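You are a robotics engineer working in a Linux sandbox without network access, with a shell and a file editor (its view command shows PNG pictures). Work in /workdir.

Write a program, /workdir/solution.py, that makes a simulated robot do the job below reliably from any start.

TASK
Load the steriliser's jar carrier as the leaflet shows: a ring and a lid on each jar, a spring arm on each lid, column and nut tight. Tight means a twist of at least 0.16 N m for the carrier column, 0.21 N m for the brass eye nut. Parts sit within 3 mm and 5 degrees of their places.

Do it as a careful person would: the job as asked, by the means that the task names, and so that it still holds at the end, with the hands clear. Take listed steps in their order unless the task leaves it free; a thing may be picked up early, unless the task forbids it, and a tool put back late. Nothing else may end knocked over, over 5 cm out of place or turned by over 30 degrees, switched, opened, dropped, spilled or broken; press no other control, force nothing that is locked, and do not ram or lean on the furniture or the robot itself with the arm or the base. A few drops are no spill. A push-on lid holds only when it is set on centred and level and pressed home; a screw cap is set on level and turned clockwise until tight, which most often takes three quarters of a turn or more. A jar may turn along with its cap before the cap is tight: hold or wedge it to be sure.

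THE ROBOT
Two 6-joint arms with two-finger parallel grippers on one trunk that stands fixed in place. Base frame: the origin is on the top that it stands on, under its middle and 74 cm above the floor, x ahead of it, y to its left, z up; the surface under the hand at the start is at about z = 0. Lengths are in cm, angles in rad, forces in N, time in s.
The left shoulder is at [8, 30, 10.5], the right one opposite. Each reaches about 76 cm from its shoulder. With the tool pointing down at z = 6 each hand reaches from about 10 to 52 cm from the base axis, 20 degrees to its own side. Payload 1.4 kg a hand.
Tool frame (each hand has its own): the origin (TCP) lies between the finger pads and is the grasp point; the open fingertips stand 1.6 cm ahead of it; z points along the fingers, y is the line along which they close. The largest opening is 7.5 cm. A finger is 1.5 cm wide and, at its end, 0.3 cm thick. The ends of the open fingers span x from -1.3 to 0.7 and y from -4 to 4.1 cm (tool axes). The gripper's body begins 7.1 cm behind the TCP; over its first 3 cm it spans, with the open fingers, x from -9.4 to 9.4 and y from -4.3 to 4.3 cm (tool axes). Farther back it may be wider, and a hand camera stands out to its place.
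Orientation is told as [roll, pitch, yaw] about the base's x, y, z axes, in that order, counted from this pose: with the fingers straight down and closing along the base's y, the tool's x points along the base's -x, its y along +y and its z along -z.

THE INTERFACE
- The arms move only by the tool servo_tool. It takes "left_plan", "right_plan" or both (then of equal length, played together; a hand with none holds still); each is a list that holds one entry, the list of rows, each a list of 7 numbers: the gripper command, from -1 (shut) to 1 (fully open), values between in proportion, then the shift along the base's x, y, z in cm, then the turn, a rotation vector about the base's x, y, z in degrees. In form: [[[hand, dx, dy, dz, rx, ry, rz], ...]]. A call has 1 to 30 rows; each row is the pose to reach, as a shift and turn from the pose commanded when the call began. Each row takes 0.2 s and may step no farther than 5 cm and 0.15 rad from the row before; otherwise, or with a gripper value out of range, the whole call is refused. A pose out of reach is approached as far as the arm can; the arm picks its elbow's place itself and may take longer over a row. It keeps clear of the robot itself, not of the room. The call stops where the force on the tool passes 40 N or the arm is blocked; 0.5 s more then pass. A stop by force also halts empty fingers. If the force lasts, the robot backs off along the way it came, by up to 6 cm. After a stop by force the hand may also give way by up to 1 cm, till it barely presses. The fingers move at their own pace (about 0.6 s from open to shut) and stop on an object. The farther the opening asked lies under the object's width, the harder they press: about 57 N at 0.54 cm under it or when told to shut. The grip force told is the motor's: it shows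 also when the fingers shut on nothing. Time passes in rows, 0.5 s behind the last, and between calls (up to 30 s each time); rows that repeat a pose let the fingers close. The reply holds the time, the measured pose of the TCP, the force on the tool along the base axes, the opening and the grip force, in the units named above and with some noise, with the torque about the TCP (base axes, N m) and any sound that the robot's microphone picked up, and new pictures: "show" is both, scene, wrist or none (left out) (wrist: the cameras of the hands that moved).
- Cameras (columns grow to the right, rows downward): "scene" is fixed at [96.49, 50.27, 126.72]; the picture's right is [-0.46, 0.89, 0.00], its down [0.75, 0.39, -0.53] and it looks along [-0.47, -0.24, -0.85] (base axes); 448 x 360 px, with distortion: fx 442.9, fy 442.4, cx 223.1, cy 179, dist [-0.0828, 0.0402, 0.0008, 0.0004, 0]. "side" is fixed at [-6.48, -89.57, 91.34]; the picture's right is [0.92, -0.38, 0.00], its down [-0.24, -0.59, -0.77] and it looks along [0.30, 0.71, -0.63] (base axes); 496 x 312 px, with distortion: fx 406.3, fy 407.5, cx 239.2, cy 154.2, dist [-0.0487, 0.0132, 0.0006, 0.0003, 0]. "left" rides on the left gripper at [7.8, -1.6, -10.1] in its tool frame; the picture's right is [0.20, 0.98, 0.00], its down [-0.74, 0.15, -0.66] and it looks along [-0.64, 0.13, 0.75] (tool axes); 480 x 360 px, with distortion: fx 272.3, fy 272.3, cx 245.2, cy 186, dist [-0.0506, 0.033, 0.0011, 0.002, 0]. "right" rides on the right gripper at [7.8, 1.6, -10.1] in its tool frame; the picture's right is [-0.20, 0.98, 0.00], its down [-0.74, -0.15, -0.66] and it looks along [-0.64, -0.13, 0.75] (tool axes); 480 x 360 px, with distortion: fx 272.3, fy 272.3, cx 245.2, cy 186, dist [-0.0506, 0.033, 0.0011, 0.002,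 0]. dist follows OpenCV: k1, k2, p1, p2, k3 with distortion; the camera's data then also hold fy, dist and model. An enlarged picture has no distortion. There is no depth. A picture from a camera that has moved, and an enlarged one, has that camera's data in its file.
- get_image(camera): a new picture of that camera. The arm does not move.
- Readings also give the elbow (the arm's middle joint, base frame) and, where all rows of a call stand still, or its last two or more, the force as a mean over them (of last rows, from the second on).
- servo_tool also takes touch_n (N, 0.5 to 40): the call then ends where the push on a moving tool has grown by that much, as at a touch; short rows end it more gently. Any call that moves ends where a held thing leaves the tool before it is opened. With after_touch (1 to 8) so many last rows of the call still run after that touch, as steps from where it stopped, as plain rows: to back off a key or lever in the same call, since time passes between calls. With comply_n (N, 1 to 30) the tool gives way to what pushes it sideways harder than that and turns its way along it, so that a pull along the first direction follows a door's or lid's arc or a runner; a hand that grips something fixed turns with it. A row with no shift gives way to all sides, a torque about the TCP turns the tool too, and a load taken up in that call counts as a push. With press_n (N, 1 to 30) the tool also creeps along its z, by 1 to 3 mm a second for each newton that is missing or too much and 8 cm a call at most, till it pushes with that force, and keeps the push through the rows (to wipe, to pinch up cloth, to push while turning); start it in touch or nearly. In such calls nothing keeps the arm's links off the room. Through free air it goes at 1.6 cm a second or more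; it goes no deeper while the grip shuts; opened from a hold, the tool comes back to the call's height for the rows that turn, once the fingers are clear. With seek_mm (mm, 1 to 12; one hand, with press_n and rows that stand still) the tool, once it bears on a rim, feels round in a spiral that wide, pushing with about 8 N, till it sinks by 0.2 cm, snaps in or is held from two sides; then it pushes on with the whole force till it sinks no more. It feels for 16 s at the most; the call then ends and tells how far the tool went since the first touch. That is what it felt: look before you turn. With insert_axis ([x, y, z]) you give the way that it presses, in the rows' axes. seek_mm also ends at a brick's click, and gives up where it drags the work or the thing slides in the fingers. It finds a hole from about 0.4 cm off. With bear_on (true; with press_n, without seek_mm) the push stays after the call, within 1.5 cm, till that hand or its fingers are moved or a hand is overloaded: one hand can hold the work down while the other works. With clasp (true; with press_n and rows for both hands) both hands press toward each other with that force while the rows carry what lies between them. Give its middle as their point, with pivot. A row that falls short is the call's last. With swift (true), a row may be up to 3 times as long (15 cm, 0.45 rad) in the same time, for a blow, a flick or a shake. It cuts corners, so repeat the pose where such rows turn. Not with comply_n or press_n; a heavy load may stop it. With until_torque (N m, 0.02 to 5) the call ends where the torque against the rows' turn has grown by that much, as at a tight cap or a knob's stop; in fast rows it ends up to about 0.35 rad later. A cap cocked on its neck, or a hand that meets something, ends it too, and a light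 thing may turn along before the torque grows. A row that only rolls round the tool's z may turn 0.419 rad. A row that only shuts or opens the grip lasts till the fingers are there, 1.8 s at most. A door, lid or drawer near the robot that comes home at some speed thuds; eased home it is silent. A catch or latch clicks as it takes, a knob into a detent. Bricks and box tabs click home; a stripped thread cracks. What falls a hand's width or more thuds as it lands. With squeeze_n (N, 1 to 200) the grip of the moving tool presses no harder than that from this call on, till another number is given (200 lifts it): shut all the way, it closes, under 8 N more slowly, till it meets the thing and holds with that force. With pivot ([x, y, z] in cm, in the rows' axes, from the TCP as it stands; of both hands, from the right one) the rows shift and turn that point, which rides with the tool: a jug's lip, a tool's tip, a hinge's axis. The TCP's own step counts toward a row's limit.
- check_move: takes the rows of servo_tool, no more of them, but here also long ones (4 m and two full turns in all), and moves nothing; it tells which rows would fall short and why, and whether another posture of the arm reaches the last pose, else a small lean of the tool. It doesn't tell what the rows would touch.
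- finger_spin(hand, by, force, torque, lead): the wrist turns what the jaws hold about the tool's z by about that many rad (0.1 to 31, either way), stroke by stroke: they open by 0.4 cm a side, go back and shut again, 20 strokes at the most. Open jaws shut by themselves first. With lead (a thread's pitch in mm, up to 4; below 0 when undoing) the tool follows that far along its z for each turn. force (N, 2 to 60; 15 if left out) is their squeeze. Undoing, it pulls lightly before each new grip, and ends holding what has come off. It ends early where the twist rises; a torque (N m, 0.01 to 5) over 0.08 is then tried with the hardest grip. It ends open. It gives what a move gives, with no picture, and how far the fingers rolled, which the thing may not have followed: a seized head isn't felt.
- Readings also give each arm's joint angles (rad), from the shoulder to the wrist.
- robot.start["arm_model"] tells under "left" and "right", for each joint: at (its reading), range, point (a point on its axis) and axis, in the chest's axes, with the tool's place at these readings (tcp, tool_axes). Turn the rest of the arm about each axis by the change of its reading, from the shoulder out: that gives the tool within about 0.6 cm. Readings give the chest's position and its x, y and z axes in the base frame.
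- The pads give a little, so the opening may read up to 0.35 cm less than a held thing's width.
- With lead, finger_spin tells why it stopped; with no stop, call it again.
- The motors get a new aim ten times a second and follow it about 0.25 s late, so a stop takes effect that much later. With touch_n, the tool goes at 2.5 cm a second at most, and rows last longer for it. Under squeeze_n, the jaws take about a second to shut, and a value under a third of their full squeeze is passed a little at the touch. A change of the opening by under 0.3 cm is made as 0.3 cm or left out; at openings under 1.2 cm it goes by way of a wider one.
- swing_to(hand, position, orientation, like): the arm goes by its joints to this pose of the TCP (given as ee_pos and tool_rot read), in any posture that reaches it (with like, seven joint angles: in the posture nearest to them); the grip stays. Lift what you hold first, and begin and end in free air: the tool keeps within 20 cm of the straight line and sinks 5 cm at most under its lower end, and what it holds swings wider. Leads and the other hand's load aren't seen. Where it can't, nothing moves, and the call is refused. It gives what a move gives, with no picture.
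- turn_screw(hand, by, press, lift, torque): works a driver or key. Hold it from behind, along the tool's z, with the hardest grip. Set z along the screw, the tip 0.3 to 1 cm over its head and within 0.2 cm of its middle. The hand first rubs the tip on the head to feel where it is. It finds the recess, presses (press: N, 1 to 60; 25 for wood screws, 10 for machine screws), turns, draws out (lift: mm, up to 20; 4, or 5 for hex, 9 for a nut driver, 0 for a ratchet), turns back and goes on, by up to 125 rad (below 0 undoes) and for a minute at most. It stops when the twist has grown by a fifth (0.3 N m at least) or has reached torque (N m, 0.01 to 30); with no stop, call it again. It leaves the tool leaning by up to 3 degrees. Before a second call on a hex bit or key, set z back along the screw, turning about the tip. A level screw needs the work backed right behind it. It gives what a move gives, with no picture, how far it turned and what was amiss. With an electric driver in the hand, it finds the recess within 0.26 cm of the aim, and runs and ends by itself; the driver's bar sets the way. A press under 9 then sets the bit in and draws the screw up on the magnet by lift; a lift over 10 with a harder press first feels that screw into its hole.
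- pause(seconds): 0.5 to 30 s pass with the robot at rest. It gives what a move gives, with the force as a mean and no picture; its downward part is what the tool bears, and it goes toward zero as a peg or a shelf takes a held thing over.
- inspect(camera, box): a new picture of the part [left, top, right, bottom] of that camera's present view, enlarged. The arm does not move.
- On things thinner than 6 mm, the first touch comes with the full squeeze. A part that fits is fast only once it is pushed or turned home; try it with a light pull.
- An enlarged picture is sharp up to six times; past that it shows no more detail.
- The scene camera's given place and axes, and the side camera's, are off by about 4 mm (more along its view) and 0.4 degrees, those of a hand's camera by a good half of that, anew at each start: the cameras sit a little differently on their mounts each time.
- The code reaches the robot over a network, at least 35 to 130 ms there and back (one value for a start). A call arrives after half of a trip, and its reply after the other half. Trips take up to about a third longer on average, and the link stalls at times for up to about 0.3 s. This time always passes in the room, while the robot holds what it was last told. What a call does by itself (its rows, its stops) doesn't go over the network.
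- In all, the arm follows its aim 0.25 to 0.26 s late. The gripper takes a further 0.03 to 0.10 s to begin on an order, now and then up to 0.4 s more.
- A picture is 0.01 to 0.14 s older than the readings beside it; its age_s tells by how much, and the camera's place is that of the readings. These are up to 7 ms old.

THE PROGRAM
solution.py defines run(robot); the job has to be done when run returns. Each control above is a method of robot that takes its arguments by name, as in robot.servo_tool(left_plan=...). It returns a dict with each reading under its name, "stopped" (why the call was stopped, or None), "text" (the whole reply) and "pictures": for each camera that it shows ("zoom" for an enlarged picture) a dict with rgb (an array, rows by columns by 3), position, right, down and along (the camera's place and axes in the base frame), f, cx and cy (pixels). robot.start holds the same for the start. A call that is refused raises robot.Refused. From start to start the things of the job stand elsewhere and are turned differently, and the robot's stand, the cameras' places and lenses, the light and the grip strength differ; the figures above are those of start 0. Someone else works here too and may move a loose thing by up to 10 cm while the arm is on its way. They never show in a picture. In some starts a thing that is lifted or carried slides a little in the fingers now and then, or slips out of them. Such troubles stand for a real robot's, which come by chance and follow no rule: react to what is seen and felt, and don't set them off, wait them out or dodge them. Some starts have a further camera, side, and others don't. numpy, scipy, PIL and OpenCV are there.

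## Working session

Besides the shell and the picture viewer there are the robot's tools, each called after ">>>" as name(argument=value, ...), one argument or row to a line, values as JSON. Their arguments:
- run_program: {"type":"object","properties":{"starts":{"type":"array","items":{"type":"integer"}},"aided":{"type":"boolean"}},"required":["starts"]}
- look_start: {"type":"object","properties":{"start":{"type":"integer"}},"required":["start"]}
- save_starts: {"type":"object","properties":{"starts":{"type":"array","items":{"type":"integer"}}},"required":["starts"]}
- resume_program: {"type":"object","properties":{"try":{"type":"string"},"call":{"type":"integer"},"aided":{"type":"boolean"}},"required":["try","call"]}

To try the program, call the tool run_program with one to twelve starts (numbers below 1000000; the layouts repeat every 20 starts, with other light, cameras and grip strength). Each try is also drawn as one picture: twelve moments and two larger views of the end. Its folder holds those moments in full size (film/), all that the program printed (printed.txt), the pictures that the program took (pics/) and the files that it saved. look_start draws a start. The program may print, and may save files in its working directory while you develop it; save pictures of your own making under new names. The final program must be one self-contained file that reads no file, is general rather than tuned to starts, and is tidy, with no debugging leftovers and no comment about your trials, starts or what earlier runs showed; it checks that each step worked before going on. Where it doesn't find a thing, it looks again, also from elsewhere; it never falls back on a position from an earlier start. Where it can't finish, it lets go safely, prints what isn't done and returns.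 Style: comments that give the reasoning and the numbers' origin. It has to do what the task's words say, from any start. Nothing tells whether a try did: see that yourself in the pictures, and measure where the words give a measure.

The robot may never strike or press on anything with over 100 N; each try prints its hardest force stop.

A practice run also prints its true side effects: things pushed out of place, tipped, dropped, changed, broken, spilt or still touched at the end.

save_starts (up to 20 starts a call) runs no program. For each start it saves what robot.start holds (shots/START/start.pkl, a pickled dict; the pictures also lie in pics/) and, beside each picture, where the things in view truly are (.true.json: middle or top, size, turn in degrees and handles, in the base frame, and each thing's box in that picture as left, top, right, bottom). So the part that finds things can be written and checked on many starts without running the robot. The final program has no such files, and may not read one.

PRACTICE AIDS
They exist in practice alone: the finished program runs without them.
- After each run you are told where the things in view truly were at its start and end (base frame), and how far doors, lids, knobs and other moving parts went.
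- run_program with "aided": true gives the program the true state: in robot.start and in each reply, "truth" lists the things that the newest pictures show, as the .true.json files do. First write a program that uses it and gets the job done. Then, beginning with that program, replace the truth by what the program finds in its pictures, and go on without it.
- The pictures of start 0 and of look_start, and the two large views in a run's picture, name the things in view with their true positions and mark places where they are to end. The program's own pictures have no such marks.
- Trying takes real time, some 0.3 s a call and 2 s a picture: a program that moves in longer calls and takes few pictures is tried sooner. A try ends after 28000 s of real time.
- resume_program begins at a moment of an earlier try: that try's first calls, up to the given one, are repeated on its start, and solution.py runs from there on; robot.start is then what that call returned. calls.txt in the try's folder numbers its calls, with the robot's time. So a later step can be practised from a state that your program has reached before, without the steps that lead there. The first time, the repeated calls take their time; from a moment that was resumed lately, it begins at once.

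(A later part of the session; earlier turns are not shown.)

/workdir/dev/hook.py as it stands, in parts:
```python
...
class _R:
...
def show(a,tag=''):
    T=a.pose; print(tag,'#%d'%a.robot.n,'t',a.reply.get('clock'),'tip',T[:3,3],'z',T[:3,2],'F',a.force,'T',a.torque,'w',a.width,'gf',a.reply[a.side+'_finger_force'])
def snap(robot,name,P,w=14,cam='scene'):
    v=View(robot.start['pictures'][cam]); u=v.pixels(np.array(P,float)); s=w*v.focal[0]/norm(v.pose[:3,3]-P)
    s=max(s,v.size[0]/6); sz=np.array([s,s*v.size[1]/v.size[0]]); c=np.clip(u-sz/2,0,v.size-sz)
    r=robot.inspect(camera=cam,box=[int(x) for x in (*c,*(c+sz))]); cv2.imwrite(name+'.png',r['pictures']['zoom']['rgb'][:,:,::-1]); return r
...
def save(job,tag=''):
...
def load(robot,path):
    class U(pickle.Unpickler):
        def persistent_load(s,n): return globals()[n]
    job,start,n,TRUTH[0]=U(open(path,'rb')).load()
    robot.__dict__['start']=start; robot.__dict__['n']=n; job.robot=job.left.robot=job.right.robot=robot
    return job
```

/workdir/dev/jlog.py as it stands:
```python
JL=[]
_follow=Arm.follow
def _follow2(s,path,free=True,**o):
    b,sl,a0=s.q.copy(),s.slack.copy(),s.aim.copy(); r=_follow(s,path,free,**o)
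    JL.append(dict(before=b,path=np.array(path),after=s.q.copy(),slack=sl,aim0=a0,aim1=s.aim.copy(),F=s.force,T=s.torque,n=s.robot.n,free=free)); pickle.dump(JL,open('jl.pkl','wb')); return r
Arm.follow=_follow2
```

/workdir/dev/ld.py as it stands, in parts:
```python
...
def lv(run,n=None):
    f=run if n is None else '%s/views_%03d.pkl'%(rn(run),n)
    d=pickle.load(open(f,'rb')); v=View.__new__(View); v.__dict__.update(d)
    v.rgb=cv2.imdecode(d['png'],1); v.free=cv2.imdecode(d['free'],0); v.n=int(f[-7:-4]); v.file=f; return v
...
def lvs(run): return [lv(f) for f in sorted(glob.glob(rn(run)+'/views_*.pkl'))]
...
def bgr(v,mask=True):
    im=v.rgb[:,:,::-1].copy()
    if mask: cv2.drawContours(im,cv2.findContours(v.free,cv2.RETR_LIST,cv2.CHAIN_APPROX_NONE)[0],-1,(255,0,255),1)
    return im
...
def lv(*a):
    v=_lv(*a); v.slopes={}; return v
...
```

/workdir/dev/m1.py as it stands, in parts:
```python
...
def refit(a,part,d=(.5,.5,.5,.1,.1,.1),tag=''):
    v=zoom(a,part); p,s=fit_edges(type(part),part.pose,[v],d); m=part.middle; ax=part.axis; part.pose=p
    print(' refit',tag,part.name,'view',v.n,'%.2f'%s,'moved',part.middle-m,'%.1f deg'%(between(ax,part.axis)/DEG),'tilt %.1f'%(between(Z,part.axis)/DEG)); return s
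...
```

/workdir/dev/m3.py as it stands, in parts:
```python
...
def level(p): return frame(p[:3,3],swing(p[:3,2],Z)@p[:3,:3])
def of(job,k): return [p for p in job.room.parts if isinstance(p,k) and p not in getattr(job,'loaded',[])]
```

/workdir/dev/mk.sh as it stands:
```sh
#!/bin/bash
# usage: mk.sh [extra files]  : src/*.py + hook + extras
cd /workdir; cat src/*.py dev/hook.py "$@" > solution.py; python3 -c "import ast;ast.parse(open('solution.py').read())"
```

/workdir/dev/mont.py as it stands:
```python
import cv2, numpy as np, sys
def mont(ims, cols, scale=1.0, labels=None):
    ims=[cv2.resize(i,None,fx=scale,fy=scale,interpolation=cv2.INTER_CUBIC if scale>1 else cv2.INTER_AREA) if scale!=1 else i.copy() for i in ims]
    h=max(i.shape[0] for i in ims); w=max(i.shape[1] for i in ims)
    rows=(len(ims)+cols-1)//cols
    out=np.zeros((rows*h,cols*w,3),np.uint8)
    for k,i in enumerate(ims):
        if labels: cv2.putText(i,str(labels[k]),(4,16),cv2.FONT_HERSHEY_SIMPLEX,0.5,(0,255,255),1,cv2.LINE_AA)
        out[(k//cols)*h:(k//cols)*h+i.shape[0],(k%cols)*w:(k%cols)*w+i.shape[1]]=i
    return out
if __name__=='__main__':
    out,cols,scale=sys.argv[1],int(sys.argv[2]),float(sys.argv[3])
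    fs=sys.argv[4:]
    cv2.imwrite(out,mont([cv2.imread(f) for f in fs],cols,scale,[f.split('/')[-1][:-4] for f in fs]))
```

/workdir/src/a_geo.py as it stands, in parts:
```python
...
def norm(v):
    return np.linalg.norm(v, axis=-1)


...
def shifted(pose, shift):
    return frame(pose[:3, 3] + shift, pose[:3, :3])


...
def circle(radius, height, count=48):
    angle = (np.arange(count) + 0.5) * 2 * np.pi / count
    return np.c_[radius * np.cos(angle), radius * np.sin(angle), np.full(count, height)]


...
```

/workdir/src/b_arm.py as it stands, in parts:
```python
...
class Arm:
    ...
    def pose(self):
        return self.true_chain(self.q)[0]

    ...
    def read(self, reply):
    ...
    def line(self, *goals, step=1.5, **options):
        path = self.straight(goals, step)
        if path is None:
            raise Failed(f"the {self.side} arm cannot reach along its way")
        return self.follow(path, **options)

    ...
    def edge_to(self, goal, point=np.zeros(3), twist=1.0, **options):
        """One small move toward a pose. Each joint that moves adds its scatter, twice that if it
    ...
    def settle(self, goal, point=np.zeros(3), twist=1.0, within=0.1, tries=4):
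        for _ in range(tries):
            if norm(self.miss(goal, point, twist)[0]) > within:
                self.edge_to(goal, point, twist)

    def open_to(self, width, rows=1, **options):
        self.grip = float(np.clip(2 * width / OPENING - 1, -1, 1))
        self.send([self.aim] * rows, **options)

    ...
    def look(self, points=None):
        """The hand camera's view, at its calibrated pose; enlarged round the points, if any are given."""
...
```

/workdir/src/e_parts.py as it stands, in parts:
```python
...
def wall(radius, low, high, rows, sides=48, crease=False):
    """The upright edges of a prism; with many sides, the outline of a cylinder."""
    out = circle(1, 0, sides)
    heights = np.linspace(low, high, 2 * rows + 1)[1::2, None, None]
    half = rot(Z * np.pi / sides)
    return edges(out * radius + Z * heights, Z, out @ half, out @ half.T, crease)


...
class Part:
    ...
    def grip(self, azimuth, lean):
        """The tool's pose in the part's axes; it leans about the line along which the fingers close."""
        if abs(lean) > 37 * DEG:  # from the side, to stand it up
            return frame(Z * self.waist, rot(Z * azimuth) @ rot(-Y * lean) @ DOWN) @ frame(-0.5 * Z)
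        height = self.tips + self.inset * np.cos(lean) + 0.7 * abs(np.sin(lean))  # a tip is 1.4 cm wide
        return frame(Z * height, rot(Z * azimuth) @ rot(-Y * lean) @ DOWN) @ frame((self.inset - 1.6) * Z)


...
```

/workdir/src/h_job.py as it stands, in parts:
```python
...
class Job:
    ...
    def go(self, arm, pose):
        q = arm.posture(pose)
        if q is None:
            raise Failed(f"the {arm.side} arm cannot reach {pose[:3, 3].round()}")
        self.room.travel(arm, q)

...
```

>>> resume_program(
  try="024_start5",
  call=346,
  aided=true,
)

```text
start 5: the program ran to its end; ended at 863 s after 148 calls; force stops 0; side effects: none; picture: runs/025_start5/film.png
truly, at the start (base frame, cm): round carrier base middle [27.5, 29.6, 1.0], turned -89.0 degrees; small cherry jar middle [1.1, 64.2, 3.5], turned -106.0 degrees; rubber jar ring middle [21.7, 12.7, 1.8], turned -91.0 degrees; glass jar lid middle [28.7, 1.3, 1.5], turned -180.0 degrees; small cherry jar middle [12.6, 62.6, 3.5], turned 12.0 degrees; rubber jar ring middle [21.5, 3.2, 1.8], turned -91.0 degrees; glass jar lid middle [34.2, -10.4, 1.5], turned 144.0 degrees; small cherry jar middle [30.8, 70.5, 4.3], turned -90.0 degrees; rubber jar ring middle [21.4, -6.3, 1.8], turned -91.0 degrees; glass jar lid middle [39.7, 12.4, 1.5], turned -91.0 degrees; small cherry jar middle [39.8, 70.5, 4.3], turned -90.0 degrees; rubber jar ring middle [30.7, 12.5, 1.8], turned -91.0 degrees; glass jar lid middle [45.3, -3.9, 1.2], turned 73.0 degrees; four-armed lid spring middle [33.6, 46.5, 1.5], turned 75.0 degrees; carrier column middle [12.8, 49.5, 1.4], turned 91.0 degrees; brass eye nut middle [38.2, -3.6, 2.2], turned 24.0 degrees
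truly, at the end (base frame, cm): round carrier base middle [27.6, 30.3, 1.0], turned 169.0 degrees; small cherry jar middle [32.9, 33.9, 4.3], turned 168.0 degrees; rubber jar ring middle [22.0, 12.3, 1.8], turned -89.0 degrees; glass jar lid middle [28.7, 1.3, 1.5], turned 180.0 degrees; small cherry jar middle [24.1, 35.5, 4.3], turned 16.0 degrees; rubber jar ring middle [21.6, 3.2, 1.8], turned -92.0 degrees; glass jar lid middle [34.1, -10.5, 1.5], turned 143.0 degrees; small cherry jar middle [22.3, 26.7, 4.3], turned -99.0 degrees; rubber jar ring middle [21.3, -6.2, 1.8], turned -92.0 degrees; glass jar lid middle [39.8, 12.3, 1.5], turned -91.0 degrees; small cherry jar middle [31.2, 25.0, 4.3], turned 171.0 degrees; rubber jar ring middle [31.5, 12.0, 1.8], turned -101.0 degrees; glass jar lid middle [45.4, -4.0, 1.2], turned 74.0 degrees; four-armed lid spring middle [33.7, 46.5, 1.5], turned 76.0 degrees; carrier column middle [27.6, 30.3, 6.1], turned -41.0 degrees; brass eye nut middle [38.5, -3.6, 2.2], turned 24.0 degrees
.7  0.4 -2.8] T [ 0.04 -0.1   0.  ] w 2.39 gf 0.2
  plate 0.46 [-0.05 -0.   -0.01] -0.2 deg tilt 0.1 view 25
 refit in hand ring view 26 0.06 moved [0.01 0.02 0.01] 0.1 deg tilt 0.0
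   hold [0.23 0.02 1.36] [ 0.03 -0.01 -1.  ]
 refit ref jar view 27 0.52 moved [ 0.01 -0.    0.  ] 0.0 deg tilt 0.3
  creep [ 0.1   0.83 21.7 ] [-0.07 -0.53 14.92] [-0.06  0.29 12.56] [-0.61  0.18 11.7 ] [ 1.92 -0.5  10.05] [1.96 0.52 9.63] [ 1.3 -0.6  7.1]
  plate 0.47 [-0.08  0.07  0.02] 0.2 deg tilt 0.1 view 28
 refit in hand ring view 29 0.03 moved [-0.01 -0.   -0.  ] 0.0 deg tilt 1.9
   hold [0.24 0.03 1.37] [ 0.03 -0.01 -1.  ]
 refit ref jar view 30 0.53 moved [0.   0.02 0.  ] 0.0 deg tilt 0.3
  creep [ 1.04 -0.6  19.04] [-0.07  0.23 17.85] [ 0.23 -0.03 14.6 ] [-0.39 -0.32 10.72] [-0.01  0.09 10.53] [0.23 0.19 9.39] [-1.   0.2  3.7]
  plate 0.47 [ 0.05 -0.04 -0.02] -0.1 deg tilt 0.1 view 31
 refit in hand ring view 32 0.04 moved [-0.02  0.04  0.03] 0.4 deg tilt 0.9
   hold [0.22 0.07 1.34] [ 0.03 -0.01 -1.  ]
 refit ref jar view 33 0.52 moved [-0.   -0.01  0.  ] 0.0 deg tilt 0.3
  creep [-1.29  0.66 20.06] [ 0.03 -0.27 18.35] [-0.65  0.02 12.82] [-0.37 -0.57 10.29] [ 1.    0.06 10.36] [1.3  0.64 9.74] [0.9 1.3 5.6]
  plate 0.42 [ 0.02 -0.02  0.02] -0.1 deg tilt 0.1 view 34
 refit in hand ring view 35 0.07 moved [-0.01  0.02  0.01] 0.1 deg tilt 0.7
   hold [0.2  0.09 1.33] [ 0.03 -0.01 -1.  ]
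 refit ref jar view 36 0.52 moved [-0. -0. -0.] 0.0 deg tilt 0.3
  creep [-0.12  1.51 20.3 ] [ 0.06  0.19 18.26] [ 0.15 -0.65 14.73] [-0.41 -0.32 11.27] [-0.43 -0.47 10.1 ] [ 0.14 -0.35  9.68] [0.3 1.4 6.8]
  plate 0.46 [-0.06 -0.03 -0.02] 0.0 deg tilt 0.0 view 37
 refit in hand ring view 38 0.07 moved [0.02 0.05 0.02] 0.3 deg tilt 2.0
   hold [0.15 0.1  1.3 ] [ 0.03 -0.01 -1.  ]
 refit ref jar view 39 0.52 moved [0.01 0.01 0.  ] 0.0 deg tilt 0.2
  creep [ 2.04  0.85 20.39] [-0.07 -0.19 16.18] [-0.12  0.07 14.03] [ 0.15 -0.28 11.81] [ 0.07 -0.2  10.4 ] [0.53 0.24 9.97] [1.  0.8 7.5]
  down [ 0.12  0.11 10.  ] [ 1.8  1.2 10.2]
 refit in hand ring view 40 0.08 moved [-0.03  0.06  0.02] 0.3 deg tilt 2.1
   hold [0.11 0.16 1.28] [ 0.03 -0.01 -1.  ]
  plate 0.48 [ 0.01  0.01 -0.01] 0.0 deg tilt 0.0 view 41
 refit placed ring view 42 0.16 moved [-0.03 -0.24 -0.09] 0.1 deg tilt 2.0
  in plate [-4.56  4.3   7.84]
[[32.9, 33.9, 4.3], [22.0, 12.3, 1.8], [24.1, 35.5, 4.3], [21.6, 3.2, 1.8], [22.3, 26.7, 4.3], [21.3, -6.2, 1.8], [31.2, 25.0, 4.3], [31.5, 12.0, 1.8], [33.7, 46.5, 1.5]]
saved 494
```

```bash
cd /workdir; grep -E -A8 "take" runs/025_start5/printed.txt | cut -c1-170; python3 - <<'E'
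exec(open('dev/ld.py').read())
ims=[bgr(lv('025',i)) for i in (1,2,3,22,23,24)]+[cv2.imread('runs/025_start5/%s.png'%n) for n in ('held0','held1','put1')]
cv2.imwrite('v/t.png',mont(ims,3))
E
```

```text
take ring score 1.66 [  0. 315.  15.]
 refit pre ring view 1 0.84 moved [ 0.18 -0.17 -0.05] 0.5 deg tilt 0.5
 refit near ring view 2 0.85 moved [-0.04 -0.02 -0.  ] 0.4 deg tilt 0.4
  at [ 0.2   0.11 -1.03]
closed #356 t 686.3 tip [22.97 12.07  2.75] z [ 0.    0.01 -1.  ] F [ 0.6  0.3 -0.2] T [-0.04  0.04  0.14] w 4.89 gf 5.3
   [call 357 servo_tool stopped: stopped in row 6 (left hand): the held thing left the tool; the commanded pose is now the measured one]
 refit in hand ring view 3 0.04 moved [-0.1   0.   -0.01] 0.5 deg tilt 1.2
   hold [ 0.07 -0.07  1.26] [ 0.01  0.01 -1.  ]
  planned [0.   0.   1.25]
--
take ring score 1.43 [  0. 330.  75.]
 refit pre ring view 22 0.83 moved [ 0.23 -0.01 -0.03] 0.4 deg tilt 0.4
 refit near ring view 23 0.84 moved [-0.07 -0.07  0.01] 0.2 deg tilt 0.2
  at [ 0.6  -0.34  0.85]
closed #430 t 781.7 tip [32.07 11.87  3.  ] z [-0.01 -0.01 -1.  ] F [-0.5 -0.2  0.3] T [ 0.02 -0.07  0.12] w 3.64 gf 4.7
   [call 431 servo_tool stopped: stopped in row 5 (left hand): the held thing left the tool; the commanded pose is now the measured one]
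 refit in hand ring view 24 0.19 moved [-0.22  0.14 -0.12] 1.8 deg tilt 1.6
   hold [0.26 0.02 1.37] [ 0.03 -0.01 -1.  ]
  planned [0.   0.   1.25]
```

View /workdir/v/t.png

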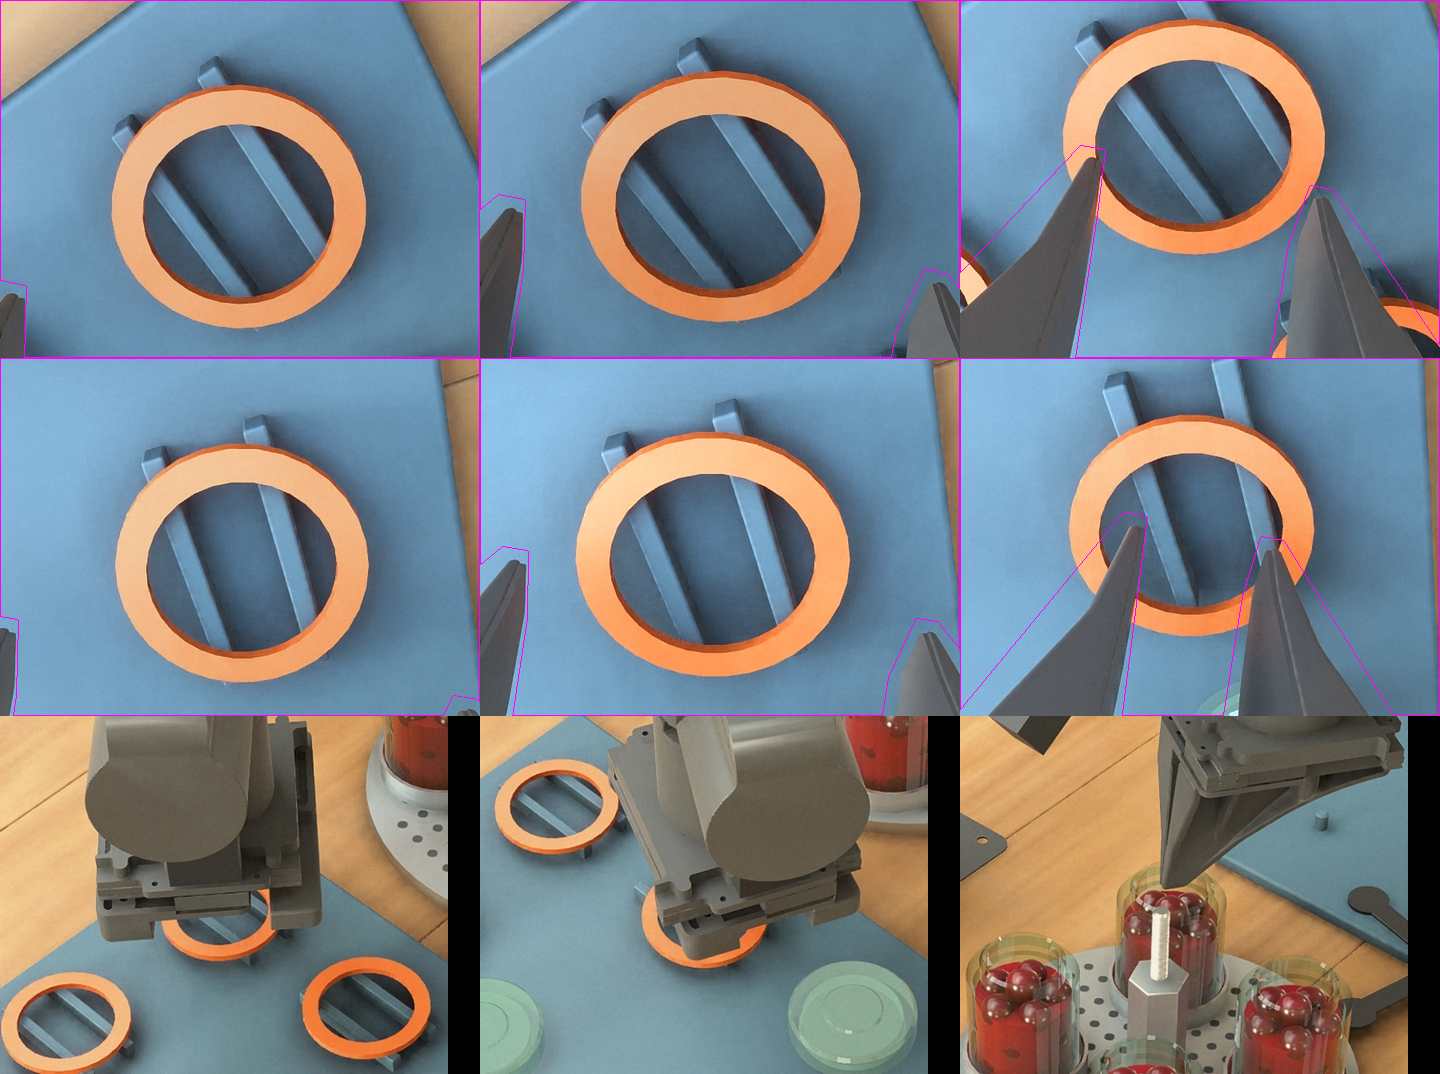

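```bash
cd /workdir; cat > dev/e19.py <<'E'
def run(robot):
    robot=_R(robot); job=load(robot,'/workdir/runs/024_start5/state_0346.pkl'); a=L=job.left
    ring=min(of(job,Ring),key=lambda p:norm(p.middle-L.foot)); az=0
    g=ring.grip(az,0); p=ring.pose@g; a.open_to(7.2); job.go(a,shifted(p,6*Z)); refit(a,ring); ring.pose=level(ring.pose)
    p=ring.pose@g; a.line(shifted(p,2*Z),step=1); a.line(shifted(p,.5*Z),step=.5); a.edge_to(p); a.settle(p); refit(a,ring); save(job)
    box=ring.middle+circle(4.5,0)
    for w in (5.8,5.45,5.1,4.6):
        a.open_to(w,3,squeeze_n=200); v=a.look(box); show(a,'w%.1f view %d'%(w,v.n))
        a.line(shifted(p,.8*Z),step=.2); v=a.look(box); show(a,'  up view %d'%v.n); a.line(p,step=.2); a.open_to(6.6,2)
    # wall
    a.line(shifted(p,2*Z)); refit(a,ring); a.open_to(2.0,2); q=shifted(ring.pose@g,2.4*p[:3,1]); a.line(shifted(q,2*Z)); a.settle(shifted(q,2*Z)); a.line(shifted(q,.5*Z),step=.5); a.edge_to(q); a.settle(q); a.look(box)
    a.open_to(0,3,squeeze_n=12); v=a.look(box); show(a,'wall view %d'%v.n); a.line(shifted(q,2*Z),step=.4); v=a.look(box+2*Z); show(a,'  up view %d'%v.n); snap(robot,'wall',q[:3,3],12); save(job)
E
dev/mk.sh dev/m1.py dev/m2.py dev/m3.py dev/jlog.py dev/e19.py
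```

```text
(no output)
```

>>> resume_program(
  try="024_start5",
  call=346,
)

```text
start 5: the program ran to its end; ended at 725 s after 46 calls; force stops 0; side effects: carrier ring is still touched; picture: runs/026_start5/film.png
truly, at the start (base frame, cm): round carrier base middle [27.5, 29.6, 1.0], turned -89.0 degrees; small cherry jar middle [1.1, 64.2, 3.5], turned -106.0 degrees; rubber jar ring middle [21.7, 12.7, 1.8], turned -91.0 degrees; glass jar lid middle [28.7, 1.3, 1.5], turned -180.0 degrees; small cherry jar middle [12.6, 62.6, 3.5], turned 12.0 degrees; rubber jar ring middle [21.5, 3.2, 1.8], turned -91.0 degrees; glass jar lid middle [34.2, -10.4, 1.5], turned 144.0 degrees; small cherry jar middle [30.8, 70.5, 4.3], turned -90.0 degrees; rubber jar ring middle [21.4, -6.3, 1.8], turned -91.0 degrees; glass jar lid middle [39.7, 12.4, 1.5], turned -91.0 degrees; small cherry jar middle [39.8, 70.5, 4.3], turned -90.0 degrees; rubber jar ring middle [30.7, 12.5, 1.8], turned -91.0 degrees; glass jar lid middle [45.3, -3.9, 1.2], turned 73.0 degrees; four-armed lid spring middle [33.6, 46.5, 1.5], turned 75.0 degrees; carrier column middle [12.8, 49.5, 1.4], turned 91.0 degrees; brass eye nut middle [38.2, -3.6, 2.2], turned 24.0 degrees
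truly, at the end (base frame, cm): round carrier base middle [27.6, 30.3, 1.0], turned 169.0 degrees; small cherry jar middle [32.9, 33.8, 4.3], turned 168.0 degrees; rubber jar ring middle [21.9, 11.9, 3.9], turned -88.0 degrees; glass jar lid middle [28.7, 1.5, 1.5], turned 180.0 degrees; small cherry jar middle [24.1, 35.5, 4.3], turned 18.0 degrees; rubber jar ring middle [21.5, 3.5, 1.8], turned -92.0 degrees; glass jar lid middle [34.1, -10.2, 1.5], turned 143.0 degrees; small cherry jar middle [22.3, 26.7, 4.3], turned -99.0 degrees; rubber jar ring middle [21.3, -6.0, 1.8], turned -92.0 degrees; glass jar lid middle [39.8, 12.5, 1.5], turned -92.0 degrees; small cherry jar middle [31.2, 25.0, 4.3], turned 171.0 degrees; rubber jar ring middle [30.8, 12.8, 1.8], turned -92.0 degrees; glass jar lid middle [45.3, -3.9, 1.2], turned 72.0 degrees; four-armed lid spring middle [33.7, 46.5, 1.5], turned 76.0 degrees; carrier column middle [27.6, 30.3, 6.1], turned -41.0 degrees; brass eye nut middle [38.4, -3.4, 2.2], turned 24.0 degrees
 refit  ring view 1 0.84 moved [ 0.15 -0.13 -0.06] 0.4 deg tilt 0.4
 refit  ring view 2 0.86 moved [-0.08 -0.06  0.01] 0.3 deg tilt 0.3
saved 355 
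w5.8 view 3 #357 t 683.0 tip [22.97 12.14  2.79] z [-0.01  0.02 -1.  ] F [-0.2  0.7 -2.8] T [ 0.   -0.04 -0.05] w 5.8 gf 0.1
  up view 4 #359 t 685.4 tip [23.14 11.98  3.84] z [ 0.01 -0.   -1.  ] F [ 0.6 -0.8  0.6] T [0.03 0.   0.  ] w 5.8 gf 0.1
w5.5 view 5 #363 t 690.3 tip [23.   12.17  2.91] z [-0.  0. -1.] F [-0.6  1.5 -0.8] T [ 0.01  0.01 -0.01] w 5.41 gf 0.3
  up view 6 #365 t 692.5 tip [23.07 12.04  3.75] z [ 0. -0. -1.] F [ 1.  -1.3 -0.6] T [ 0.03  0.02 -0.03] w 5.41 gf 0.0
w5.1 view 7 #369 t 697.5 tip [22.9  12.13  2.79] z [-0. -0. -1.] F [-0.7 -0.2 -0.2] T [ 0.   -0.04 -0.03] w 5.12 gf 0.0
  up view 8 #371 t 699.8 tip [23.03 12.03  3.67] z [ 0. -0. -1.] F [ 0.9 -1.1 -0.3] T [-0.01 -0.03  0.01] w 5.12 gf 0.1
w4.6 view 9 #375 t 704.8 tip [22.89 12.14  2.84] z [-0. -0. -1.] F [ 0.5 -0.6  0.6] T [ 0.    0.03 -0.04] w 4.6 gf 0.4
  up view 10 #377 t 707.1 tip [23.   12.06  3.56] z [-0. -0. -1.] F [ 0.4 -0.9  0.1] T [0.02 0.01 0.01] w 4.6 gf 0.0
 refit  ring view 11 0.84 moved [ 0.18 -0.67  0.01] 0.1 deg tilt 0.3
wall view 13 #389 t 722.5 tip [23.17 13.64  2.87] z [-0. -0. -1.] F [ 0.4 -0.2  0.3] T [-0.04 -0.01  0.02] w 0.73 gf 9.0
  up view 14 #391 t 724.9 tip [23.07 13.77  4.92] z [ 0.01 -0.01 -1.  ] F [-0.4  0.9 -0.7] T [ 0.01 -0.05  0.  ] w 0.73 gf 9.3
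saved 392
```

```bash
cd /workdir; python3 - <<'E'
exec(open('dev/ld.py').read())
ims=[bgr(v,0) for v in lvs('026')[2:] if v.n!=11]+[cv2.imread('runs/026_start5/wall.png')]
cv2.imwrite('v/t.png',mont(ims,4,.8))
E
```

```text
(no output)
```

View /workdir/v/t.png

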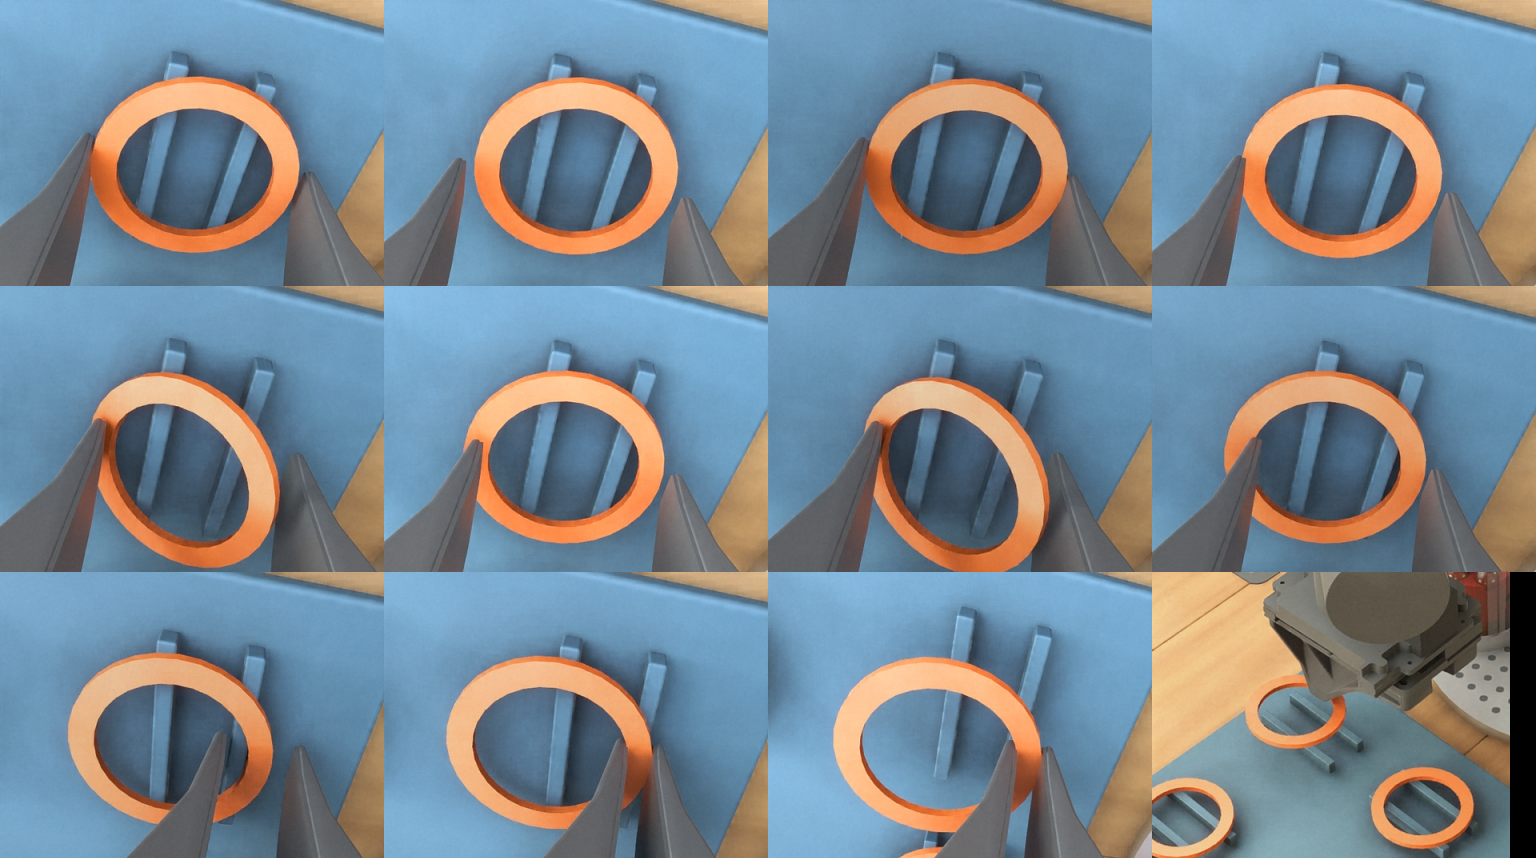

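```bash
cd /workdir; ls; ls src dev; wc -l src/* dev/*.py
```

```text
dev
pics
runs
shots
solution.py
src
start0
v
dev:
a10.py
a11.py
a2.py
a3.py
a4.py
a5.py
a6.py
a7.py
a8.py
a9.py
cal7.pkl
cam.py
dims.py
dims2.py
dots.py
e1.py
e10.py
e11.py
e12.py
e13.py
e14.py
e15.py
e16.py
e17.py
e18.py
e19.py
e2.py
e3.py
e4.py
e5.py
e6.py
e7.py
e8.py
e9.py
fit_Column.pkl
fit_Jar.pkl
fit_Lid.pkl
fit_Nut.pkl
fit_Ring.pkl
fit_Spring.pkl
hook.py
jl.py
jlog.py
kin.py
lay.py
ld.py
m1.py
m2.py
m3.py
mk.sh
mont.py
recal.py
xlib.py

src:
a_geo.py
b_arm.py
c_plate.py
d_calibrate.py
e_parts.py
f_fit.py
g_room.py
h_job.py
   147 src/a_geo.py
   280 src/b_arm.py
   111 src/c_plate.py
    36 src/d_calibrate.py
   156 src/e_parts.py
    83 src/f_fit.py
    92 src/g_room.py
    82 src/h_job.py
    17 dev/a10.py
    28 dev/a11.py
    15 dev/a2.py
    29 dev/a3.py
    16 dev/a4.py
    11 dev/a5.py
    15 dev/a6.py
    57 dev/a7.py
     6 dev/a8.py
    18 dev/a9.py
    15 dev/cam.py
    35 dev/dims.py
    27 dev/dims2.py
    46 dev/dots.py
    31 dev/e1.py
    21 dev/e10.py
     6 dev/e11.py
    17 dev/e12.py
    11 dev/e13.py
    11 dev/e14.py
    10 dev/e15.py
    12 dev/e16.py
     7 dev/e17.py
    11 dev/e18.py
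    12 dev/e19.py
    30 dev/e2.py
    27 dev/e3.py
    23 dev/e4.py
    31 dev/e5.py
     3 dev/e6.py
    12 dev/e7.py
    21 dev/e8.py
     9 dev/e9.py
    59 dev/hook.py
     6 dev/jl.py
     6 dev/jlog.py
    30 dev/kin.py
    17 dev/lay.py
    41 dev/ld.py
    27 dev/m1.py
    29 dev/m2.py
    56 dev/m3.py
    14 dev/mont.py
    22 dev/recal.py
    54 dev/xlib.py
  1988 total
```

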